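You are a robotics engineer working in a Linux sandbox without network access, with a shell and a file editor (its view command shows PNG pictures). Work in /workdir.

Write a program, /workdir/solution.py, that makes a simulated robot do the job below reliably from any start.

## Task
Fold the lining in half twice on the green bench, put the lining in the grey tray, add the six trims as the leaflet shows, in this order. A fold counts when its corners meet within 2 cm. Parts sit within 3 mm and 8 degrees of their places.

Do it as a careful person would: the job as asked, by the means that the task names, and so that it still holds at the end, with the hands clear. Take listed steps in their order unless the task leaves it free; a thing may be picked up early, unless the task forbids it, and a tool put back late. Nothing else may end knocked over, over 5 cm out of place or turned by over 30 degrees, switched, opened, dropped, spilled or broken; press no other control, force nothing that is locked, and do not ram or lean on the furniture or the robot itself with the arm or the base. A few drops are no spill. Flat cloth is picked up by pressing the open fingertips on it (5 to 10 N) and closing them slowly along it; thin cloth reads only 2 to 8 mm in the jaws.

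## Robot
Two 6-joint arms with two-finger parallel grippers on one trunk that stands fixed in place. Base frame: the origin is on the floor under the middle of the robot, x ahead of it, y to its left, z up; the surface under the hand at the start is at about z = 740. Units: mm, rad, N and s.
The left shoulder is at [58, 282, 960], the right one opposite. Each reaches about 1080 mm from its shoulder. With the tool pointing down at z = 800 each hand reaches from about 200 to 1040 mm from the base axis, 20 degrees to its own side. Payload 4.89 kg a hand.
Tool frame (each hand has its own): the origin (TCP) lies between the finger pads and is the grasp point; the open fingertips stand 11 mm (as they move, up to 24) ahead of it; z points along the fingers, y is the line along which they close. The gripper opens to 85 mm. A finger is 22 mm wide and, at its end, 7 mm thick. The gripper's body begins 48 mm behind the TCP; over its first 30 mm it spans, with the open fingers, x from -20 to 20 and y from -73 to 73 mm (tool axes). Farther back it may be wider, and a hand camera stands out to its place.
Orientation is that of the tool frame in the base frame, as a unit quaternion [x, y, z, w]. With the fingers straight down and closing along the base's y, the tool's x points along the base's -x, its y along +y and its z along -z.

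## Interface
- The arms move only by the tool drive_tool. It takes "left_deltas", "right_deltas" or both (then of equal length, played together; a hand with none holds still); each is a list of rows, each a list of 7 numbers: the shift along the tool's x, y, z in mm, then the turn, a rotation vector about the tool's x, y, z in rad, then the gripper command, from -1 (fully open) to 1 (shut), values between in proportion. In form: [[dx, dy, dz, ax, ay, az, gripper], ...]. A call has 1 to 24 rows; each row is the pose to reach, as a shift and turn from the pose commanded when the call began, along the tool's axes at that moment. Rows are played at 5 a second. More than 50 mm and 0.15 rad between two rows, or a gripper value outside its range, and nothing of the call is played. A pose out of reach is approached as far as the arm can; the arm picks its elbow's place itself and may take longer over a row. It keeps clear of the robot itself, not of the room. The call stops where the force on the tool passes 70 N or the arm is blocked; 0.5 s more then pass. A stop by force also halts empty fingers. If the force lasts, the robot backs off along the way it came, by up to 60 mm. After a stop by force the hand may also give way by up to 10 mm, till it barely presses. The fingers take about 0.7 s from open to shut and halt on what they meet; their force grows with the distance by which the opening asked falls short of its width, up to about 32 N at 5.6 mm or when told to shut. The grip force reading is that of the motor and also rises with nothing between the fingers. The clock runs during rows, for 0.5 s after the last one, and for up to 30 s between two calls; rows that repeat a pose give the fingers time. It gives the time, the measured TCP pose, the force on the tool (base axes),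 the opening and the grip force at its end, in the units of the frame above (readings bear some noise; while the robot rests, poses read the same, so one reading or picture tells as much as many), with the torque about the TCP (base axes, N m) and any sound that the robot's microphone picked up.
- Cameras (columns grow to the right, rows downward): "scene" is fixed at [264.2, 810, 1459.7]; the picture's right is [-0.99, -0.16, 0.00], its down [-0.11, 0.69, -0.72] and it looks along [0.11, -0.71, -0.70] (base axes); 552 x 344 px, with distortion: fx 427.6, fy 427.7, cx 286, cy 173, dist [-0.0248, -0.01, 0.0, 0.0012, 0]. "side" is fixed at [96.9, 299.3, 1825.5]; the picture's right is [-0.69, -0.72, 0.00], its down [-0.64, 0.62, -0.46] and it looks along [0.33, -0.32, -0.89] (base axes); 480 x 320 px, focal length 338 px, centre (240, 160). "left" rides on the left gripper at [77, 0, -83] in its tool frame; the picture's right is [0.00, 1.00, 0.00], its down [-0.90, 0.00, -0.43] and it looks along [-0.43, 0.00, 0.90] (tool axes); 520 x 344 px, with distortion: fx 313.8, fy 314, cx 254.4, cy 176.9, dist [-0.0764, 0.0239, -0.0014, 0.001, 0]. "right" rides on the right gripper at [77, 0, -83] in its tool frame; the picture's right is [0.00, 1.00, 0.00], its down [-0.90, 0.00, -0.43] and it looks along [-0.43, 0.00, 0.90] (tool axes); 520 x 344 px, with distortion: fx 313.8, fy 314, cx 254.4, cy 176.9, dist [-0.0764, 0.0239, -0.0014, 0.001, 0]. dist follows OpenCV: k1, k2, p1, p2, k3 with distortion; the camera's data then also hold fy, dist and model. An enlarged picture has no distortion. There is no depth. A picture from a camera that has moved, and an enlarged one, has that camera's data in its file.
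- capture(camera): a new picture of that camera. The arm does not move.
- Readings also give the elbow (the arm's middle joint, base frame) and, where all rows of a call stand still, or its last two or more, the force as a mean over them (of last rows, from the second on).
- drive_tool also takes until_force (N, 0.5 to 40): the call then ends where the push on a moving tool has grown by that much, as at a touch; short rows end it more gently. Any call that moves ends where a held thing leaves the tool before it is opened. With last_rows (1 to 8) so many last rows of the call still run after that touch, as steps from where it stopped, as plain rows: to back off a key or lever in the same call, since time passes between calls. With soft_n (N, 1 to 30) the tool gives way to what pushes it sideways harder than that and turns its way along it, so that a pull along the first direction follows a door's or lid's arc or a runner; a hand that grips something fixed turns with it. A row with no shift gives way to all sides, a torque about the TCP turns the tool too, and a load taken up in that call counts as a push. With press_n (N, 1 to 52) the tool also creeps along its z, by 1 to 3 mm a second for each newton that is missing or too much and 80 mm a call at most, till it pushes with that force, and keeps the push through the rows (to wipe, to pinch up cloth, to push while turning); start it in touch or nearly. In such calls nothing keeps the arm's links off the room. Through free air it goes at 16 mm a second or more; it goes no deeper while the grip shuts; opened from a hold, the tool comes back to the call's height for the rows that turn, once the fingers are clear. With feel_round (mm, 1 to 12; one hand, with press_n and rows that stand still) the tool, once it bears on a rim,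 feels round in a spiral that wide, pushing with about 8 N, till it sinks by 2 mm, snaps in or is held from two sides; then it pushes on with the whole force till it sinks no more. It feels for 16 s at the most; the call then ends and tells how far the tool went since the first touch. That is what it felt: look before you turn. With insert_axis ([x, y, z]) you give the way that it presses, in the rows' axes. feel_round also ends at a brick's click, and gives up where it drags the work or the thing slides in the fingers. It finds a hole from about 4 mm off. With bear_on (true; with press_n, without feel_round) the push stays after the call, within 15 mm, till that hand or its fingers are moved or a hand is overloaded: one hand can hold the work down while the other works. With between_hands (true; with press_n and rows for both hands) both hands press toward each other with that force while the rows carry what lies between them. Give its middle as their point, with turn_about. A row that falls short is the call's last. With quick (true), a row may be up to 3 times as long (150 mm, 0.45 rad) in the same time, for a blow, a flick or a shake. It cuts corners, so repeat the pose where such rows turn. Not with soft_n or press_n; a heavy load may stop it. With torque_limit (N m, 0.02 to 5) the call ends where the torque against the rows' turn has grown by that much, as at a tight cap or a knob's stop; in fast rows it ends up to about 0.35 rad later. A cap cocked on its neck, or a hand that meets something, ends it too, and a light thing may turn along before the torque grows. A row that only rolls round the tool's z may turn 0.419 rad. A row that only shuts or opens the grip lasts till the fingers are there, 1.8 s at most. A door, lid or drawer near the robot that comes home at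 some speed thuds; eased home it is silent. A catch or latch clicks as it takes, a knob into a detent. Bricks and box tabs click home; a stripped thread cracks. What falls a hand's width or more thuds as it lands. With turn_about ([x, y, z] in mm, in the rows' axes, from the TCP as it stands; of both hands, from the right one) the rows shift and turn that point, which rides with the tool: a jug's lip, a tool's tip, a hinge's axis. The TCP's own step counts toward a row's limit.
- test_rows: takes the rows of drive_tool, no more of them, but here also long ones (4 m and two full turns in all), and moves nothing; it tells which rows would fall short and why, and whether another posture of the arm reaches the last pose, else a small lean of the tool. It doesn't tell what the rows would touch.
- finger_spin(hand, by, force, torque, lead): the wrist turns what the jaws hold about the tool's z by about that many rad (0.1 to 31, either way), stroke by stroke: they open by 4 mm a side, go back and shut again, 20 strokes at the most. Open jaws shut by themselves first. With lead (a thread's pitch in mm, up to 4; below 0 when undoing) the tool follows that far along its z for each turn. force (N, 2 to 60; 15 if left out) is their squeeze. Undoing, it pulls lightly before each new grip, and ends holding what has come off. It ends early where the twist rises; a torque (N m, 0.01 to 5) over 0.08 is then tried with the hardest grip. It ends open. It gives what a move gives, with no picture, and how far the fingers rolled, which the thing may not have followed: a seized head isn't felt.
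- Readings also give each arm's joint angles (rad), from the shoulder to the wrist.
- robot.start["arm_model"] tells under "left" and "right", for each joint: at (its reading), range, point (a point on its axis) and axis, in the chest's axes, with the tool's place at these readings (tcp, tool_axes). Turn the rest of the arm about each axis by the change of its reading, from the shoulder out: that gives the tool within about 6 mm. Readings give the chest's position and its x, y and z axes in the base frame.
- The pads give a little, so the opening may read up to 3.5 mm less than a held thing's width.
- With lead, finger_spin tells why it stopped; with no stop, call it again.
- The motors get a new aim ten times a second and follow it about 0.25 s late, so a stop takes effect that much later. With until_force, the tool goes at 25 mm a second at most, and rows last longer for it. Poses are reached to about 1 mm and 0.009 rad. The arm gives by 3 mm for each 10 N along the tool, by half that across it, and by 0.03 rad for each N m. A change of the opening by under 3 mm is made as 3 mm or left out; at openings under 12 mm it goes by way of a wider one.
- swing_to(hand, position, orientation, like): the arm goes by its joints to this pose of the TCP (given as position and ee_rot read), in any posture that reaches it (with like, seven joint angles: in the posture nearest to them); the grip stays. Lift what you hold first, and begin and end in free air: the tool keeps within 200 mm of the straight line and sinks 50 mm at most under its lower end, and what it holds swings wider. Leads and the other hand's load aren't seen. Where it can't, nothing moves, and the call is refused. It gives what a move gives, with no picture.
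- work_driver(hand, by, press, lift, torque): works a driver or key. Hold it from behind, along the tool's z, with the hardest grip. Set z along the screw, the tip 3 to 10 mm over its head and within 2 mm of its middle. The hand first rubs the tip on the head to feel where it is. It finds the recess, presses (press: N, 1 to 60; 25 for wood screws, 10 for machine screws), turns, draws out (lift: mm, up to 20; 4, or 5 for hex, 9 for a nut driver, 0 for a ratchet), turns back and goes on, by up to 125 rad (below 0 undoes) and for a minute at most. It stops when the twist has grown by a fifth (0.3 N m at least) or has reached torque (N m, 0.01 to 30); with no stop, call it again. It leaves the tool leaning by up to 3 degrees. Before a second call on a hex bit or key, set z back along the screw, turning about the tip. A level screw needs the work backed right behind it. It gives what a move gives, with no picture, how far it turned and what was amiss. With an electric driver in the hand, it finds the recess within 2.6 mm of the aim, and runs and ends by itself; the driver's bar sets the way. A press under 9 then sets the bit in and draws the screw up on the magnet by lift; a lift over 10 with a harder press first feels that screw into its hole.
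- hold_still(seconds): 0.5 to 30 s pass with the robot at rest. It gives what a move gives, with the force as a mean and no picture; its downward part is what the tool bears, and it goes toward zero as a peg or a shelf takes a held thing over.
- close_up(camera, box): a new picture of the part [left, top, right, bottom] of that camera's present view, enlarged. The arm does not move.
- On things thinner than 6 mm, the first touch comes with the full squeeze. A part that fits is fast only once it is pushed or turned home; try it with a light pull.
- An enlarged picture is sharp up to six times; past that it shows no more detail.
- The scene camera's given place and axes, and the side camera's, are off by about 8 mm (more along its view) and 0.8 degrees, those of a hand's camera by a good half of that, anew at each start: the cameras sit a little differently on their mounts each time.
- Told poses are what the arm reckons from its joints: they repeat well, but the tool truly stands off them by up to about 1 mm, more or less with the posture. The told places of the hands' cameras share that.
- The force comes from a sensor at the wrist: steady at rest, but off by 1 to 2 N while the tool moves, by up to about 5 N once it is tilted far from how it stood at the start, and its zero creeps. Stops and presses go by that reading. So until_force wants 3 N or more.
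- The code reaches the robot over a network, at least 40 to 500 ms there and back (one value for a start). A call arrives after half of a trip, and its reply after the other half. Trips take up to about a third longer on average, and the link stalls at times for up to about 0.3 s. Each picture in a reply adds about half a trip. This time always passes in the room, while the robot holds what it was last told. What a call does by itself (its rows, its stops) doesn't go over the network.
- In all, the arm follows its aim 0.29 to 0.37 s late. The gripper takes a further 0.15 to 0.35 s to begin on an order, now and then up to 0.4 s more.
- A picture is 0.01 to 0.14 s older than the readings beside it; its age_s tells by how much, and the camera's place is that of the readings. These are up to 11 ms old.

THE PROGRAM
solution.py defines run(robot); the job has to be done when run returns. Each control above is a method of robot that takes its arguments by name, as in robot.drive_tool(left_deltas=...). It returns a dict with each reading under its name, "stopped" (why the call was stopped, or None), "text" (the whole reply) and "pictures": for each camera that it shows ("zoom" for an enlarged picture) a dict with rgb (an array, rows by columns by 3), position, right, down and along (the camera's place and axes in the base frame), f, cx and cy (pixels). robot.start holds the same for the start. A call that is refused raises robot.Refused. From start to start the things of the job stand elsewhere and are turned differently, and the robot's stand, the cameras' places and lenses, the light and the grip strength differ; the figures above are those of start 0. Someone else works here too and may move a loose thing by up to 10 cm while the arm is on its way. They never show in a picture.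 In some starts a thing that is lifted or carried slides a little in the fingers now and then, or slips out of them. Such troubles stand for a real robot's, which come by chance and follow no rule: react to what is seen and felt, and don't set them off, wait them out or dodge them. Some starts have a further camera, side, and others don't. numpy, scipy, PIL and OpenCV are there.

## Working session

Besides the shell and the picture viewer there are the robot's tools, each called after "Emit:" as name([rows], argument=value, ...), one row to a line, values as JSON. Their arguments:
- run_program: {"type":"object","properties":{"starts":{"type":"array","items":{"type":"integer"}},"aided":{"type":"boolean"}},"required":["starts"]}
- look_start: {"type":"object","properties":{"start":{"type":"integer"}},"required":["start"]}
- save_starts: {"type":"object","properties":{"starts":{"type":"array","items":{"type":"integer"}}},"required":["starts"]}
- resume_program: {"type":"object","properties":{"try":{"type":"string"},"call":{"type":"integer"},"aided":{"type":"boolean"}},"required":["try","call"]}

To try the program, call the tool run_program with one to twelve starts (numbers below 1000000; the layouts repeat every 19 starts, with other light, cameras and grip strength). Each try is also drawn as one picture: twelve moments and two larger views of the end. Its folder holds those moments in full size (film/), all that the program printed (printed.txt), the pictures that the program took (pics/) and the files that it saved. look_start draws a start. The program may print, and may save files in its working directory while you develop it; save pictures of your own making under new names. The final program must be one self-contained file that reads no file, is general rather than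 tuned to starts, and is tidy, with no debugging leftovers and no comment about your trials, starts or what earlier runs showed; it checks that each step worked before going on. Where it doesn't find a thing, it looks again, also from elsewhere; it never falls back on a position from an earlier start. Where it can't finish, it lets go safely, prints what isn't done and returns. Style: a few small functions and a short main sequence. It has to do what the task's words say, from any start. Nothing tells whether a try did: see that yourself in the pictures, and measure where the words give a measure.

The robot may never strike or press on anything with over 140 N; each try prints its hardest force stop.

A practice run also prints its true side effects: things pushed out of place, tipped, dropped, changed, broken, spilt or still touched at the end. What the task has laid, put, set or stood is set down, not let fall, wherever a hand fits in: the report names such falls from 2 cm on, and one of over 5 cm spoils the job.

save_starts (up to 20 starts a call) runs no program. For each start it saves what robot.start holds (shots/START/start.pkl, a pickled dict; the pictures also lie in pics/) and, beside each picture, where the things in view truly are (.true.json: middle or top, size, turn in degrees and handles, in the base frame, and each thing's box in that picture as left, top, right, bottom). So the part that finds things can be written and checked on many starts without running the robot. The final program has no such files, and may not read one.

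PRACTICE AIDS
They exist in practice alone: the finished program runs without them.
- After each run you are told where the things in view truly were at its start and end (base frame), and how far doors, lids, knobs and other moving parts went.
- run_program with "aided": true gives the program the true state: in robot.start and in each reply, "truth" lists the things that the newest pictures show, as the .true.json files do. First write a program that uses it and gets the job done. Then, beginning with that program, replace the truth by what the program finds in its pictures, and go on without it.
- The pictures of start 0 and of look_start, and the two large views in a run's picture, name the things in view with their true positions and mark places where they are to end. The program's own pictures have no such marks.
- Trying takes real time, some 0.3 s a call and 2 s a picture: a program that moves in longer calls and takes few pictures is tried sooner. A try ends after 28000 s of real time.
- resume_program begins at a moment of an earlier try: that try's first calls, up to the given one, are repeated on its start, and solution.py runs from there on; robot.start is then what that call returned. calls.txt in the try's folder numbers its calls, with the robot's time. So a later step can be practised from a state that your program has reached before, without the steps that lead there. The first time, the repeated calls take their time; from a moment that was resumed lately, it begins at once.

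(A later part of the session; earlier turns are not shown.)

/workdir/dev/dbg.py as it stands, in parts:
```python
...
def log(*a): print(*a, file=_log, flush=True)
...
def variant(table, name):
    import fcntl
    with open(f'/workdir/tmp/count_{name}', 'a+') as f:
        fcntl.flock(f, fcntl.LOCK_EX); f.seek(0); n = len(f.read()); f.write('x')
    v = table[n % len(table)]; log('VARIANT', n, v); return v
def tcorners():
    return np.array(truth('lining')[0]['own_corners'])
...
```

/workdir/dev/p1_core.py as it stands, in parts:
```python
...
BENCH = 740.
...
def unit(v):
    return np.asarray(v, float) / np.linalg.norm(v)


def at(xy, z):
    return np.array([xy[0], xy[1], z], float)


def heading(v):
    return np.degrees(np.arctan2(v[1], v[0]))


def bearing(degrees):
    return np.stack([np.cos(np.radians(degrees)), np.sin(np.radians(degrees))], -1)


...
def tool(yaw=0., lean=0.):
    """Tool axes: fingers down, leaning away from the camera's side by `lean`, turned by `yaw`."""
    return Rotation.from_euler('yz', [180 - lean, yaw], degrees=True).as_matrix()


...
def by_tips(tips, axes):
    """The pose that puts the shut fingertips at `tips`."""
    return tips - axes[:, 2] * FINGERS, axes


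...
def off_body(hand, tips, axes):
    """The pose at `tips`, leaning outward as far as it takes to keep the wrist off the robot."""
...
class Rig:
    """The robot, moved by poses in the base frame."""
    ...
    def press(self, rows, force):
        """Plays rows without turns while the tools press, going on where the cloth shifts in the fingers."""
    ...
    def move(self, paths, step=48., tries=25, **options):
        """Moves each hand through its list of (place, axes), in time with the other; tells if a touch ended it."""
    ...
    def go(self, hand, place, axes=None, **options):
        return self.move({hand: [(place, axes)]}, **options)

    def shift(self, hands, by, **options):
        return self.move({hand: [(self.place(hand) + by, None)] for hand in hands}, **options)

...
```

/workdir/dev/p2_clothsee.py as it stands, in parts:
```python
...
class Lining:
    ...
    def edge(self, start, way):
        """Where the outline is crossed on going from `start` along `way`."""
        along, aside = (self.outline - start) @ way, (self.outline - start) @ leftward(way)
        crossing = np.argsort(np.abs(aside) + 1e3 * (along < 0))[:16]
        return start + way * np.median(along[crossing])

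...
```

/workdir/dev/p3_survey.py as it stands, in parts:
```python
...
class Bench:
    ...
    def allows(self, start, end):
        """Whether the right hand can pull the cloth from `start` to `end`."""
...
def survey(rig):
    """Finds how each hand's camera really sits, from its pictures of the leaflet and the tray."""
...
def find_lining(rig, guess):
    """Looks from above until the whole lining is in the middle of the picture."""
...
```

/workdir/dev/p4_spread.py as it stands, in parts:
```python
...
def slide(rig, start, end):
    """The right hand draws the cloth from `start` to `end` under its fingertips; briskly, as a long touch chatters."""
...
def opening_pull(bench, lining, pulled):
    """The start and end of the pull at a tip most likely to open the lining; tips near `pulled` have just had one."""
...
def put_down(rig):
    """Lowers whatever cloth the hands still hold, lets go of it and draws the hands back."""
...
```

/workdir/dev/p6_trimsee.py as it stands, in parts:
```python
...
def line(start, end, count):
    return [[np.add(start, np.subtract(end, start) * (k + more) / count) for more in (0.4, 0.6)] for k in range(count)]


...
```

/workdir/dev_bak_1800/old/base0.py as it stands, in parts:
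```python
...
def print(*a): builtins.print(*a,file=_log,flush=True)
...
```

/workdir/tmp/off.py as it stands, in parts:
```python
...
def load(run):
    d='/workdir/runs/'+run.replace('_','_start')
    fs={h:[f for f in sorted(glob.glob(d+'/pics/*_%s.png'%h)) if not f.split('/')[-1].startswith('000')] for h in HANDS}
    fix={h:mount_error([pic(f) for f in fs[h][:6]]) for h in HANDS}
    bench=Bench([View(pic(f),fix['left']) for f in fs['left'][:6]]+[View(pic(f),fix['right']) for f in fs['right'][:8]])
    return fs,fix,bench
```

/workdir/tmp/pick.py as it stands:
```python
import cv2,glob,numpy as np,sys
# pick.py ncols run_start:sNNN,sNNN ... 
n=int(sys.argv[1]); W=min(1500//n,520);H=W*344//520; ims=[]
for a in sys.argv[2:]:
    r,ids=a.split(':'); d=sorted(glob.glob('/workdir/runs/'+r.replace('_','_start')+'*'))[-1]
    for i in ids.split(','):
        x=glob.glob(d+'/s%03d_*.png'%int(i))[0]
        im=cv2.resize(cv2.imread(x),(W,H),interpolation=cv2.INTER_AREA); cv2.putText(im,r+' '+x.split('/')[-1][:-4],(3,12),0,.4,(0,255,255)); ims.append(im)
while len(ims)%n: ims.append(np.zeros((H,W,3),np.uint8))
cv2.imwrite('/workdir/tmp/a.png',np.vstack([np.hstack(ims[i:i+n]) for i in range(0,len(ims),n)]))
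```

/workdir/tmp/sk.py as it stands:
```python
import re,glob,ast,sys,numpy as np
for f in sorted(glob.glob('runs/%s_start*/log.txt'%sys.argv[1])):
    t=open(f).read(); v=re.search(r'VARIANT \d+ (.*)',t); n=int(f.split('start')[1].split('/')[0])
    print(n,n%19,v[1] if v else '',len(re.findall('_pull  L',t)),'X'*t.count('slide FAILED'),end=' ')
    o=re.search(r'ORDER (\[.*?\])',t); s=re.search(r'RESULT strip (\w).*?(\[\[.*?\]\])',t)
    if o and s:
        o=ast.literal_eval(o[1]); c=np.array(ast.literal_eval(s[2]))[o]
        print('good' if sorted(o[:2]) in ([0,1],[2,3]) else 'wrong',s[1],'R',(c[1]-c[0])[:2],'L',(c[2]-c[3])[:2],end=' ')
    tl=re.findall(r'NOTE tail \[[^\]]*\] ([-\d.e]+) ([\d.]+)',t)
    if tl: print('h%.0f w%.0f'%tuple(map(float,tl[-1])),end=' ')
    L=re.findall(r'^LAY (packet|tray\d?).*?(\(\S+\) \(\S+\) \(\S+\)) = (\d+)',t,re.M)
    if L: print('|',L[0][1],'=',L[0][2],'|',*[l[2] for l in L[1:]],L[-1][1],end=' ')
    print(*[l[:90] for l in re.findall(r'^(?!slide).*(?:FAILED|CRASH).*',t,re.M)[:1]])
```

View /workdir/tmp/a.png

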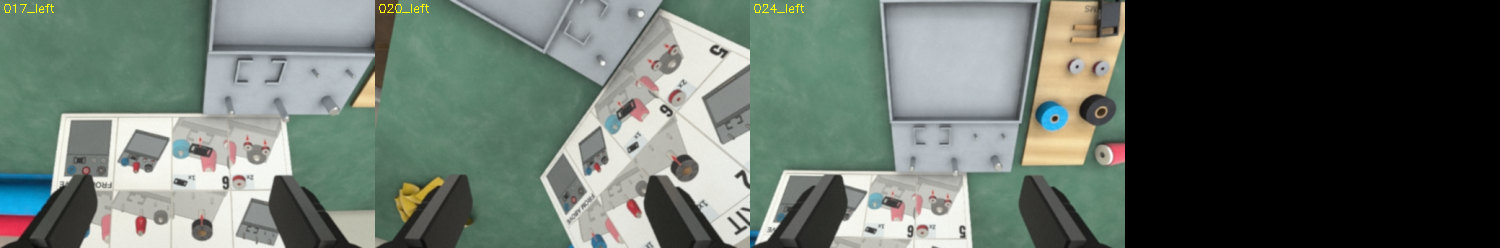

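```bash
cd /workdir && python3 tmp/pick.py 3 087_601:16,19,20 087_639:20,21,22,23,24,25; grep -E "towing_pull|opening_pull|FAILED|slide" runs/087_start639/log.txt | cut -c1-300 | tail -14
```

```text
[75-75 s19 t113 r149] towing_pull  L area 0.79 c[ 446.1 -458.1] size[315.5 303.8] fill 0.796 rot 7 ['C[ 286.9 -334.5] d1.1', 'C[ 627.1 -584.7] d1.3', 'C[ 314.5 -575.1] d1.5', 'C[ 500.2 -297. ] d1.7'] TRUE [[348, -530, 741], [283, -333, 741], [449, -351, 744], [628, -584, 745]] open 0.77 [ 0.1 -1. ] 
[75-79 s19 t126 r168] slide  [ 599.4 -502.4] [ 748.4 -420.4]  ->  l[ 448.4  379.9 1081.7] F[-0.6 -0.4 -0.5] g85.3/0.1 r[ 747.4 -421.1  837.1] F[0.  0.2 0. ] g0.0/24.3
[83-83 s20 t131 r173] opening_pull  L area 0.88 c[ 588.8 -429. ] size[316.9 307.1] fill 0.865 rot 28 ['C[ 388.4 -382.5] d0.9', 'C[ 792.5 -493.1] d1.0', 'C[ 626.4 -238.4] d1.0', 'C[ 500.6 -599.4] d1.4'] TRUE [[500, -550, 741], [385, -382, 741], [626, -234, 741], [795, -494, 741]] open 0.85 ([ 326.6 -
[83-87 s20 t139 r184] slide  [ 409.8 -389.5] [ 361.7 -376.1]  ->  l[ 448.3  380.  1081.7] F[-0.2  0.  -0.7] g85.3/0.1 r[ 361.1 -376.9  839. ] F[-0.2  0.8 -0.1] g0.0/17.3
[91-91 s21 t144 r192] towing_pull  L area 0.95 c[ 557.1 -420.4] size[315.3 314. ] fill 0.917 rot 28 ['C[ 622.2 -223. ] d0.6', 'C[ 347.6 -372. ] d0.9', 'C[ 761.6 -496.9] d0.9', 'C[ 464.9 -591.3] d1.8'] TRUE [[471, -546, 741], [344, -370, 741], [623, -220, 741], [763, -497, 741]] open 0.91 [ 0.5 -0.9]
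[91-95 s21 t155 r208] slide  [ 466.9 -553.5] [ 492.4 -670.7]  ->  l[ 448.3  379.8 1081.8] F[ 0.  -0.3 -0.5] g85.3/0.0 r[ 492.9 -670.8  838.9] F[-0.3  0.5  0. ] g0.0/23.8
[99-99 s22 t160 r213] towing_pull  L area 0.93 c[ 548.2 -512.5] size[318.5 311. ] fill 0.904 rot 40 ['C[ 564.6 -307.2] d0.9', 'C[ 337.1 -513.1] d0.9', 'C[ 764.  -537.1] d1.0', 'C[ 496.5 -703. ] d1.9'] TRUE [[494, -657, 741], [333, -514, 741], [564, -303, 741], [766, -538, 741]] open 0.91 [ 0.6 -0.8]
[99-103 s22 t169 r225] slide  [ 399.8 -556.8] [ 352.2 -584.4]  ->  l[ 448.3  379.9 1081.8] F[-0.5 -0.1 -0.9] g85.3/0.1 r[ 353.  -583.6  839.4] F[-0.1  0.3  0.1] g0.0/24.5
[107-107 s23 t174 r230] towing_pull  L area 0.95 c[ 510.6 -528.3] size[317.  313.3] fill 0.914 rot 44 ['C[ 521.5 -321.1] d0.7', 'C[ 295.2 -536.4] d0.8', 'C[ 728.8 -546.7] d0.9', 'C[ 466.9 -718.5] d1.7'] TRUE [[462, -671, 741], [292, -536, 741], [522, -317, 741], [731, -547, 741]] open 0.91 [ 0.7 -0.
[107-111 s23 t183 r242] slide  [ 704.2 -542.9] [ 762.3 -480.8]  ->  l[ 448.4  379.8 1081.7] F[-0.3  0.  -1.2] g85.3/0.0 r[ 762.5 -480.9  837.2] F[0.1 0.4 0.1] g0.0/23.2
[115-115 s24 t188 r248] towing_pull  L area 0.94 c[ 563.3 -508.3] size[313.6 319.4] fill 0.903 rot -37 ['C[ 535.9 -304.1] d0.7', 'C[ 354.1 -553.1] d0.9', 'C[ 782.9 -486.9] d1.0', 'C[ 553.5 -704.2] d1.7'] TRUE [[537, -658, 741], [351, -553, 741], [535, -300, 741], [785, -487, 741]] open 0.91 [ 0.8 -0
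[115-119 s24 t197 r258] slide  [ 702.8 -447.9] [ 743.3 -410.7]  ->  l[ 448.4  379.9 1081.7] F[-0.1 -0.5 -1.1] g85.3/0.1 r[ 742.9 -411.1  836.7] F[-0.7  0.   0.2] g0.0/23.0
[123-123 s25 t201 r263] towing_pull  L area 0.94 c[ 602.5 -480.7] size[314.  318.6] fill 0.903 rot -34 ['C[ 564.2 -278.2] d0.7', 'C[ 395.4 -537. ] d0.8', 'C[ 820.7 -451.9] d1.2', 'C[ 600.2 -676.8] d1.5'] TRUE [[583, -632, 741], [393, -537, 741], [564, -274, 741], [823, -451, 741]] open 0.91 [ 0.8 -0
[123-127 s25 t211 r280] slide  [ 533.1 -357.7] [ 384.5 -275.1]  ->  l[ 448.3  380.  1081.7] F[-0.4  0.  -0.6] g85.3/0.2 r[ 383.8 -275.8  838.3] F[ 0.2  0.2 -0.2] g0.0/16.8
```

View /workdir/tmp/a.png

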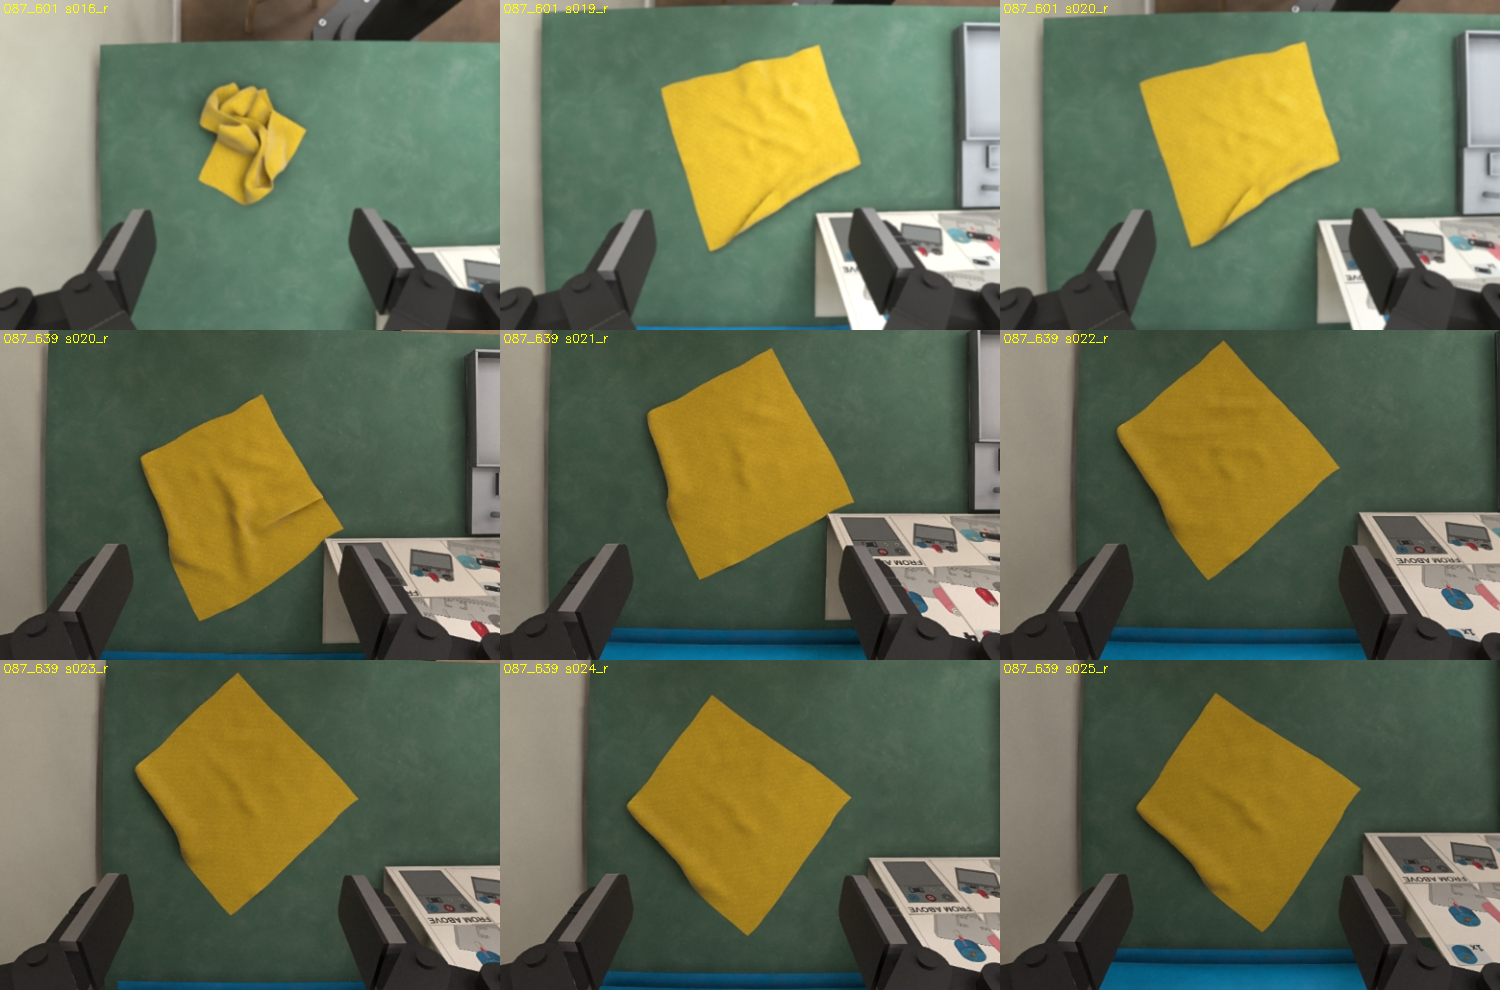

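```bash
cd /workdir && cat > tmp/tk.py <<'EOF'
import glob,re,sys,numpy as np
def nums(s): return np.array(re.findall(r'-?\d+\.?\d*',s),float)
def tuck(c,i):
    a,b,o=c[i-1],c[(i+1)%4],c[(i+2)%4]
    ok=abs(np.linalg.norm(a-o)-312)<14 and abs(np.linalg.norm(b-o)-312)<14 and abs(np.linalg.norm(a-b)-441)<22
    return ok,a+b-o
rows=[]
for d in sorted(glob.glob('runs/*_start*')):
    r=int(d[5:8])
    if r<int(sys.argv[1]): continue
    try: L=open(d+'/log.txt').read().split('\n')
    except: continue
    ev=[]
    for l in L:
        m=re.search(r'(opening_pull|towing_pull) .*?area ([\d.]+).*?TRUE (\[\[.*?\]\])',l)
        if m: ev.append(('L',float(m[2]),nums(m[3]).reshape(4,3)[:,:2],re.search(r' s(\d+)',l)[1]))
        m=re.search(r'RESULT flat (\[\[.*?\]\])',l)
        if m: ev.append(('L',1,nums(m[1]).reshape(4,3)[:,:2],'f'))
        m=re.search(r'\] slide  (\[.*?\]) (\[.*?\])',l)
        if m: ev.append(('S',nums(m[1]),nums(m[2])))
    for a,s,b in zip(ev,ev[1:],ev[2:]):
        if (a[0],s[0],b[0])!=('L','S','L'): continue
        c,c2=a[2],b[2]
        for i in range(4):
            ok,P=tuck(c,i)
            size=np.linalg.norm(P-c[i])
            if not ok or size<50 or a[1]<0.72: continue
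            n=[c[i-1],c[(i+1)%4]]; k=int(np.linalg.norm(n[1]-c[i])>np.linalg.norm(n[0]-c[i]))
            A,B=n[k],n[1-k]
            u=(P-A)/np.linalg.norm(P-A); v=(P-B)/np.linalg.norm(P-B)
            M=np.linalg.inv(np.c_[u,v])
            ok2,P2=tuck(c2,i); size2=np.linalg.norm(P2-c2[i])
            st=M@(s[1]-P); w=M@(s[2]-s[1])
            rows.append((d[5:].replace('start',''),a[3],int(size),int(size2),ok2,(M@(c[i]-P)).astype(int),st.astype(int),int(np.degrees(np.arctan2(w[1],w[0]))),int(np.linalg.norm(w))))
print(len(rows),'opened',sum(r[3]<0.5*r[2] for r in rows))
for r in rows:
    if r[3]<0.6*r[2]: print(*r)
import pickle; pickle.dump(rows,open('tmp/tk.pkl','wb'))
import cv2
im=np.full((900,900,3),255,np.uint8)
f=lambda p:(int(680+p[0]*1.5),int(220-p[1]*1.5))
cv2.rectangle(im,f((0,0)),f((-312,-312)),(0,0,0))
for r in rows:
    col=(0,160,0) if r[3]<0.6*r[2] else (0,0,255) if r[3]>1.3*r[2] else (170,170,170)
    e=r[6]+0.4*r[8]*np.array([np.cos(np.radians(r[7])),np.sin(np.radians(r[7]))])
    cv2.line(im,f(r[6]),f(e),col,1+(col[0]==0)); cv2.circle(im,f(r[6]),2,col,-1); cv2.circle(im,f(r[5]),2,(255,0,0),-1)
cv2.imwrite('tmp/a.png',im)
EOF
python3 tmp/tk.py 53
```

```text
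498 opened 83
055_380 20 128 72 True [ -32 -123] [-299 -298] 165 181
055_384 25 76 9 True [-21 -71] [-298 -304] -73 182
055_387 22 73 7 True [-34 -63] [ -15 -301] -103 168
055_390 21 123 3 True [ -47 -112] [-297 -298] 165 181
057_384 24 73 9 True [-36 -62] [-59 -55] 75 78
057_386 22 74 44 True [-40 -61] [-295 -295] -125 39
057_387 21 90 37 True [-42 -78] [ -25 -288] -104 178
057_391 18 71 20 True [-47 -50] [-73 -57] 30 78
057_392 22 85 4 True [-20 -82] [-290 -291] -75 181
057_394 24 96 6 True [-21 -93] [-289 -288] 163 181
057_395 19 58 34 True [-20 -54] [-16 -52] 33 59
057_396 20 63 37 True [-28 -55] [-299 -294] -144 39
057_398 21 109 40 False [ -40 -100] [ -24 -290] -103 178
061_457 28 119 44 False [ -53 -105] [ -28 -292] -100 179
061_461 27 122 3 True [ -44 -112] [-293 -288] 164 161
064_475 28 96 44 True [-18 -93] [-287 -290] 164 181
064_476 25 70 41 True [-38 -57] [-290 -300] -124 39
064_477 23 64 10 True [ -2 -64] [ -18 -296] -41 52
064_478 33 64 13 True [-20 -59] [ -25 -294] -99 138
064_480 27 82 17 False [-22 -78] [ -26 -289] -104 178
064_481 22 194 112 True [-100 -157] [-104 -107] 17 107
064_481 25 81 41 True [-48 -63] [ -26 -285] -93 169
064_482 25 118 11 True [ -46 -106] [-281 -288] 174 180
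064_483 27 90 13 True [-36 -81] [-284 -289] -74 182
064_484 24 72 35 False [-38 -57] [-28 -64] 39 57
065_494 24 133 37 False [ -37 -126] [-185 -295] -79 161
065_497 23 138 13 True [ -48 -128] [-259 -292] -83 150
065_498 26 87 16 True [-28 -81] [-254 -295] -114 68
065_500 26 110 11 True [-74 -79] [-259 -290] -108 168
065_501 25 122 11 True [ -38 -114] [-220 -297] -104 177
065_502 25 89 8 True [-54 -69] [-292 -294] 175 180
076_507 24 102 28 True [-60 -79] [-284 -263] 177 120
076_508 25 87 7 True [-29 -81] [-291 -256] 172 100
076_509 24 52 11 True [-15 -49] [-288 -287] -160 178
076_510 24 134 5 True [ -44 -126] [-292 -293] 175 170
076_512 24 135 4 True [ -39 -127] [-294 -256] 175 180
076_513 25 139 12 True [ -51 -128] [-292 -259] 173 150
076_516 23 136 8 True [ -46 -127] [-124 -292] -92 159
076_516 28 61 25 True [ -8 -61] [-295  -18] 131 50
076_519 25 132 8 True [ -70 -110] [-292 -292] -85 180
076_520 24 114 7 True [-61 -95] [-292 -289] -86 160
077_532 25 132 72 True [ -33 -126] [-293 -291] 174 170
077_532 28 72 7 True [-16 -70] [-292 -290] 175 85
077_536 27 89 11 True [-48 -73] [-225 -294] -84 170
077_539 27 76 9 True [-20 -73] [-289 -294] -86 120
077_540 28 94 11 True [-59 -71] [-294 -294] -168 168
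077_541 24 71 42 True [ -9 -70] [-284 -221] 172 120
077_546 33 112 7 True [ -28 -107] [-298 -295] -87 170
077_550 25 108 8 True [-46 -95] [-295 -223] 172 120
082_551 29 126 59 True [ -35 -119] [-293 -289] -86 170
082_551 31 56 6 True [-16 -53] [-291 -293] -87 120
082_552 30 123 68 True [-75 -96] [-292 -293] 176 85
082_552 31 68 34 True [-36 -57] [ -22 -295] -76 85
082_553 27 63 18 True [  1 -63] [-291 -297] -135 48
082_554 27 129 74 True [ -72 -105] [-294 -290] 176 85
082_555 33 96 13 True [-50 -80] [-226 -298] -83 170
082_556 35 99 10 True [-68 -71] [-291 -290] 177 120
082_557 29 65 7 True [-19 -62] [-223 -293] -83 85
082_558 24 107 6 True [-60 -87] [ -89 -289] -94 169
082_559 26 90 10 True [-60 -65] [-294 -293] 175 170
082_561 24 139 39 True [ -55 -125] [-288 -291] 175 120
082_562 23 79 32 True [-53 -55] [-60 -78] 60 77
083_564 21 76 37 True [-35 -65] [-290 -294] -126 48
083_565 22 141 3 True [ -56 -128] [-293 -293] 176 170
083_566 19 67 4 True [-26 -62] [-289 -287] 176 170
083_567 28 59 9 True [ -4 -59] [-25 -72] 32 70
083_568 28 109 3 True [ -42 -100] [-293 -224] 174 169
083_570 20 136 71 True [ -49 -125] [-294 -222] 173 170
083_570 23 71 5 True [-23 -66] [-296 -220] 174 120
083_571 21 112 25 True [ -29 -106] [-293 -224] 170 121
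083_572 22 74 10 True [-13 -72] [-288 -295] -85 170
083_573 24 70 35 True [-42 -55] [ -19 -297] -92 169
083_574 29 102 41 True [-46 -89] [-291 -227] -169 84
084_575 22 101 5 True [-57 -83] [-293 -289] 176 119
084_576 19 115 11 True [-69 -89] [-291 -289] 175 170
084_577 19 131 9 True [ -46 -121] [-291 -293] -86 170
084_578 26 112 9 True [-74 -81] [-290 -292] -86 170
084_579 20 72 6 True [ -9 -71] [-285 -223] 172 170
084_581 28 102 4 True [-37 -95] [-293 -292] 177 170
084_583 20 59 8 True [-31 -48] [ -22 -296] -92 84
084_584 22 129 60 True [ -31 -124] [-294 -289] -86 170
084_585 21 65 4 True [-30 -58] [ -21 -296] -93 120
084_586 21 67 10 True [-46 -46] [-290 -286] 175 120
086_592 19 143 55 True [ -45 -134] [ -85 -296] -94 169
086_592 22 68 7 True [-38 -55] [ -21 -294] -92 119
086_593 28 82 12 True [-34 -74] [-289 -293] -102 119
086_594 22 71 5 True [-20 -68] [-288 -220] 172 120
086_595 20 111 11 True [-55 -95] [-223 -292] -84 170
086_596 20 108 8 True [-44 -97] [-225 -295] -84 120
086_597 23 107 62 True [-49 -94] [-296 -291] -87 85
086_597 24 62 8 True [-22 -57] [-295 -292] -85 120
087_602 20 70 38 True [-26 -63] [-24 -62] 0 59
087_603 26 101 7 True [-66 -74] [-225 -293] -83 170
087_604 23 61 6 True [-20 -58] [-289 -291] -86 170
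087_605 19 130 42 True [ -40 -123] [-222 -294] -83 120
087_607 19 122 6 True [ -50 -109] [-294 -292] 175 120
087_639 25 107 10 True [ -28 -102] [-227 -293] -84 170
091_791 21 97 11 True [-33 -89] [-153 -299] -89 119
091_848 19 80 17 True [-48 -62] [-285 -290] -134 118
```

View /workdir/tmp/a.png

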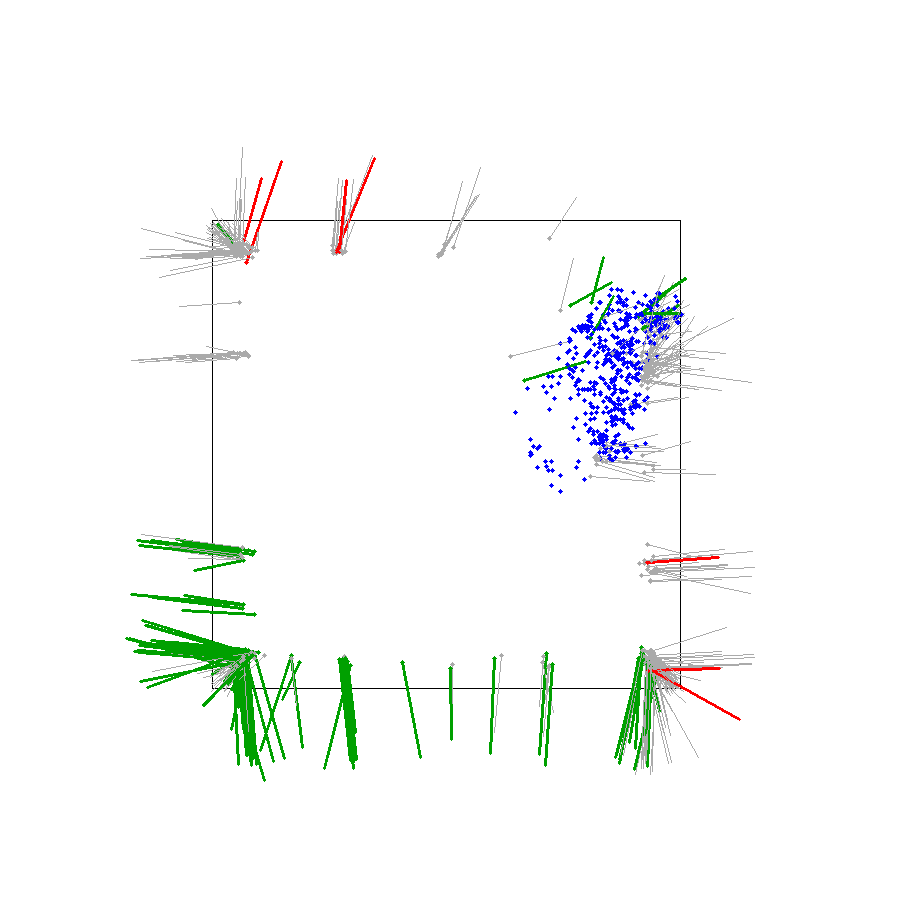

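```bash
cd /workdir && python3 - <<'EOF'
import pickle,numpy as np
rows=pickle.load(open('tmp/tk.pkl','rb'))
for r in rows:
    w=r[8]*np.array([np.cos(np.radians(r[7])),np.sin(np.radians(r[7]))])
    away=w@r[5]/np.linalg.norm(r[5])
    lay=int(r[0].split('_')[1])%19
    if (away>70 and r[3]>=0.6*r[2]) or lay==12 and r[8]>80: print(lay,*r,int(away))
EOF
python3 tmp/sk.py 091
```

```text
0 055_380 27 66 69 True [ -8 -66] [ -16 -302] -93 169 168
3 055_383 24 68 65 True [-10 -66] [ -15 -300] -102 178 177
12 057_392 22 85 4 True [-20 -82] [-290 -291] -75 181 158
8 061_464 28 84 82 True [-39 -72] [-285  -25] -168 158 102
3 064_478 25 150 119 True [ -41 -143] [ -24 -287] -101 178 177
10 064_485 29 127 98 False [ -41 -119] [ -25 -287] -102 178 176
10 065_504 24 121 76 False [ -44 -110] [ -21 -295] -91 169 157
12 076_506 27 167 166 True [ -54 -155] [-292 -226] 179 89 27
12 076_506 35 153 153 True [ -53 -143] [-294  -55] -176 99 40
12 076_506 37 152 157 True [ -43 -144] [-259 -292] -84 80 73
12 076_506 39 155 156 True [ -43 -147] [ -22 -298] -92 169 163
17 076_511 32 88 95 True [-54 -70] [-119 -290] -95 130 109
1 077_533 23 131 123 True [ -47 -120] [ -22 -294] -91 84 78
1 077_533 25 157 125 True [ -71 -138] [ -22 -293] -91 169 151
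3 077_535 25 163 124 True [ -68 -146] [ -23 -295] -92 169 155
3 077_535 27 131 84 True [ -64 -113] [ -23 -296] -77 170 125
12 077_544 27 158 156 True [ -53 -147] [ -18 -235] 3 169 -65
12 077_544 29 159 159 True [ -53 -148] [-288  -22] -178 169 62
12 077_544 30 159 161 True [ -52 -148] [-152 -296] -89 85 79
12 077_544 32 157 157 True [ -54 -145] [-289  -89] -176 84 34
12 077_544 34 154 150 True [ -58 -141] [-230  -21] 85 84 -80
12 077_544 35 150 150 True [ -69 -132] [ -22 -295] -77 120 91
0 082_551 26 129 128 True [ -47 -119] [-298  -88] -175 169 75
1 082_552 28 146 133 True [ -89 -115] [ -23 -291] -76 120 74
3 082_554 24 136 129 True [ -38 -129] [ -19 -298] -92 119 115
3 082_554 26 147 129 True [ -60 -133] [ -22 -296] -76 170 133
5 082_556 27 123 99 True [ -39 -115] [ -20 -289] -91 119 113
5 082_556 33 102 99 True [-48 -89] [ -20 -287] -92 119 106
6 082_557 25 95 73 True [-61 -71] [-293  -23] 165 170 73
6 082_557 28 74 65 True [-33 -65] [-292  -22] -177 169 84
12 083_563 21 169 169 True [ -47 -159] [-293 -226] 170 121 13
12 083_563 23 160 160 True [ -37 -154] [ -20 -107] -8 121 -11
12 083_563 25 168 161 True [ -43 -158] [-297  -21] 87 84 -82
12 083_563 27 163 162 True [ -56 -149] [-292 -226] 171 121 24
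12 083_563 29 158 160 True [ -39 -150] [ -21 -108] -9 85 -8
12 083_563 31 163 163 True [ -42 -154] [-293 -227] 171 121 13
12 083_563 33 158 159 True [ -37 -151] [ -22 -108] -8 85 -8
17 083_568 22 120 100 True [ -36 -114] [ -18 -297] -76 120 102
18 083_569 19 99 95 True [-40 -89] [ -22 -296] -92 84 77
18 083_569 21 97 64 True [-53 -80] [ -22 -298] -93 169 145
0 083_570 18 146 131 True [ -49 -135] [ -92 -295] -77 86 72
3 083_573 19 141 127 True [ -38 -135] [ -17 -300] -91 169 163
3 083_573 21 144 94 True [ -59 -129] [ -87 -297] -95 119 112
5 084_575 20 123 108 True [ -60 -108] [ -19 -287] -77 119 88
8 084_578 24 110 103 True [-73 -80] [-293  -89] -175 169 124
10 084_580 19 174 143 True [-110 -128] [ -22 -295] -91 169 130
10 084_580 22 154 138 True [-102 -112] [ -22 -292] -91 169 126
11 084_581 20 130 112 True [ -33 -125] [ -21 -298] -61 172 124
11 084_581 26 132 92 True [ -51 -121] [ -91 -291] -94 84 79
12 084_582 23 162 161 True [ -50 -152] [-290  -88] -177 119 43
0 086_589 19 130 85 True [ -24 -126] [-226 -296] -85 85 81
0 086_589 26 72 58 True [-10 -71] [-291 -293] -86 120 117
1 086_590 19 125 100 True [ -44 -115] [ -21 -289] -91 84 78
1 086_590 22 129 93 True [ -47 -120] [ -21 -293] -93 169 160
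4 086_593 25 97 81 True [-54 -78] [-292  -21] -177 119 72
9 086_598 24 65 64 True [-15 -64] [ -21 -288] -93 120 118
10 086_599 20 146 117 True [ -57 -132] [ -22 -293] -92 169 157
10 086_599 22 125 82 True [ -72 -100] [ -22 -292] -92 169 140
12 087_601 22 156 165 True [ -30 -151] [-286 -288] -169 168 63
12 087_601 24 156 156 True [ -29 -151] [ -17 -101] 40 116 -89
14 087_603 24 145 138 True [ -91 -111] [ -21 -292] -76 120 71
17 087_606 27 95 94 True [-64 -72] [-289  -22] -176 120 85
0 087_608 25 133 80 True [ -39 -126] [-291 -293] -86 120 111
1 087_609 19 128 84 True [ -53 -116] [ -21 -292] -93 169 157
1 087_609 21 89 61 True [-52 -72] [ -19 -293] -93 169 141
12 087_620 23 160 156 True [ -57 -147] [ -20 -235] -12 171 -27
12 087_639 21 101 100 True [-33 -95] [-26 -90] 75 119 -118
12 087_639 23 102 104 True [-35 -95] [-300  -21] -176 84 34
12 087_639 25 107 10 True [ -28 -102] [-227 -293] -84 170 158
12 091_791 21 97 11 True [-33 -89] [-153 -299] -89 119 110
12 091_848 18 109 80 True [-57 -90] [-80 -60] 75 88 -83
12 091_848 19 80 17 True [-48 -62] [-285 -290] -134 118 117
715 12 (-1, 6) 5  wrong T R [3 1] L [6 5] h20 w114 | (3,2) (-4,-9) (9,10) = 25 | 29 23 (1,-1) (-8,-13) (5,6) 
734 12 (-1, 6) 5  wrong T R [2 4] L [5 5] h9 w117 | (2,5) (-3,0) (10,14) = 18 | 38 35 (1,19) (0,21) (11,33) 
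753 12 (-1, 6) 5  wrong T R [9 5] L [3 8] h27 w111 | (7,7) (3,9) (14,28) = 36 | 42 41 (6,10) (-1,2) (12,39) 
772 12 (-3, 4) 2  wrong T R [4 0] L [7 2] h16 w105 | (3,1) (-5,-5) (5,12) = 20 | 25 26 (5,7) (2,7) (10,25) 
791 12 (-3, 4) 6  wrong T R [4 0] L [5 6] h5 w123 second_fold FAILED the lining is not in the fingers
810 12 (1, 10) 3  wrong F R [-31 -11] L [  9 -10] fold_lining FAILED the first fold has come out askew
829 12 (-3, 4) 3  wrong T R [4 3] L [6 4] h22 w115 | (4,3) (0,-4) (10,12) = 25 | 57 52 (1,0) (-7,-2) (15,47) 
848 12 (1, 10) 4  wrong F R [-30 -11] L [12 -7] fold_lining FAILED the first fold has come out askew
867 12 (1, 10) 4  wrong F R [-32 -10] L [  8 -10] fold_lining FAILED the first fold has come out askew
```

```bash
cd /workdir && cat > dev/e65.py <<'EOF'
def slide3(rig, start, end, force=7, step=13):
    axes = max((off_body('right', at(xy, BENCH), tool())[1] for xy in (start, (start + end) / 2, end)), key=lambda a: a[2, 2])
    rig.opening['right'] = 0
    rig.move({'right': [by_tips(at(start, BENCH + height), axes) for height in (160, 40)]})
    rig.go('right', *by_tips(at(start, BENCH + 4 + 8 * abs(axes[2, 0])), axes), step=10)
    shares = [0] * (3 if force < 8 and step < 14 else 6) + [*np.linspace(0, 1, 2 + int(np.linalg.norm(end - start) / step))]
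    shifts = [at((end - start) * share, 0) for share in shares] + [at(end - start, 0)] * (step > 14) + [at(end - start, 40)]
    rig.press({'right': [[*shift @ axes, 0, 0, 0, 0] for shift in shifts]}, force)
    rig.shift(['right'], 40 * Z)
def true_tuck():
    c = tcorners()[:, :2]; best = None
    for i in range(4):
        a, b, o = c[i - 1], c[(i + 1) % 4], c[(i + 2) % 4]
        bad = max(abs(np.linalg.norm(a - o) - 312), abs(np.linalg.norm(b - o) - 312), abs(np.linalg.norm(a - b) - 441) * 0.7)
        P = a + b - o
        if np.linalg.norm(b - c[i]) > np.linalg.norm(a - c[i]): a, b = b, a
        if best is None or bad < best[0]: best = (bad, np.linalg.norm(P - c[i]), P, unit(P - a), unit(P - b), c[i])
    return best
def longest(bench, start, way, most):
    ends = start + np.arange(30, most + 1, 10)[:, None] * way
    ok = ends[bench.allows(start, ends)]
    return ok[-1] if len(ok) else None
def run(robot):
    rig = Rig(robot); bench = survey(rig)
    plan = list(variant([('out', 'back', 'out', 'fast', 'flap7', 'flap20'), ('out', 'fast', 'out', 'back', 'flap20', 'flap7'), ('flap7', 'flap7', 'flap20', 'out', 'fast'), ('flap20', 'flap20', 'flap7', 'out', 'back'),
                         ('beyond', 'back', 'along', 'out', 'fast'), ('along', 'beyond', 'fast', 'flap20')], 'e65'))
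    lining, pulled, last = find_lining(rig, bench.spot), [], 'none'
    for n in range(16):
        bad, size, P, u, v, C = true_tuck()
        log('TUCK after', last, 'bad', int(bad), 'size', int(size), 'at', [int((C - P) @ w) for w in (u, v)], 'area', round(lining.area / 96000, 2), 'P', P.astype(int), 'z', tcorners()[:, 2].astype(int))
        if not plan or (bad < 14 and size < 115 and lining.area > 0.8 * 96000): break
        guess = lining.centre
        try:
            if bad < 14 and lining.area > 0.75 * 96000:
                last = plan.pop(0); force, step = 7, 13
                if last == 'out':
                    start = lining.edge(P - 227 * u - 150 * v, v) - 22 * v; end = longest(bench, start, v, 170)
                    if end is None or np.linalg.norm(end - start) < 120:
                        opts = [longest(bench, start, bearing(heading(v) + a), 170) for a in (-15, -30, -45, 15)]
                        end = max([e for e in opts + [end] if e is not None], key=lambda e: (e - start) @ v, default=None)
                elif last in ('back', 'fast'):
                    start = P - 200 * u - 292 * v; end = longest(bench, start, -v, 200); step = 13 if last == 'back' else 47
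                elif last == 'beyond':
                    start = lining.edge(P - 130 * u - 150 * v, v) - 62 * v; end = longest(bench, start, v, 120)
                elif last == 'along':
                    start = lining.edge(P - 45 * u - 150 * v, v) - 20 * v; end = start - 50 * u - 35 * v; force = 12
                else:
                    start = lining.edge(P - 45 * u - 150 * v, v) - 22 * v; end = start - 70 * v; force = int(last[4:])
                if end is None: log('NO ROOM', last); last = 'none'; continue
                last += str(int(np.linalg.norm(end - start)))
                slide3(rig, start, end, force, step)
            else:
                last = 'open'
                start, end = opening_pull(bench, lining, pulled[-2:]); slide(rig, start, end)
            pulled, guess = pulled + [end], guess + (end - start) / 2
        except Failed:
            last += ' FAILED'; put_down(rig)
        lining = find_lining(rig, guess)
EOF
dev/mk e59 e65; python3 -c "print([s for s in range(880,1130) if s%19==12])"
```

```text
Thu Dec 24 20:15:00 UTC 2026
checked 1681 lines DUPLICATES {'add_trim', 'note', 'second_fold', 'find_lining', 'run', 'survey', 'first_fold'}
[886, 905, 924, 943, 962, 981, 1000, 1019, 1038, 1057, 1076, 1095, 1114]
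```

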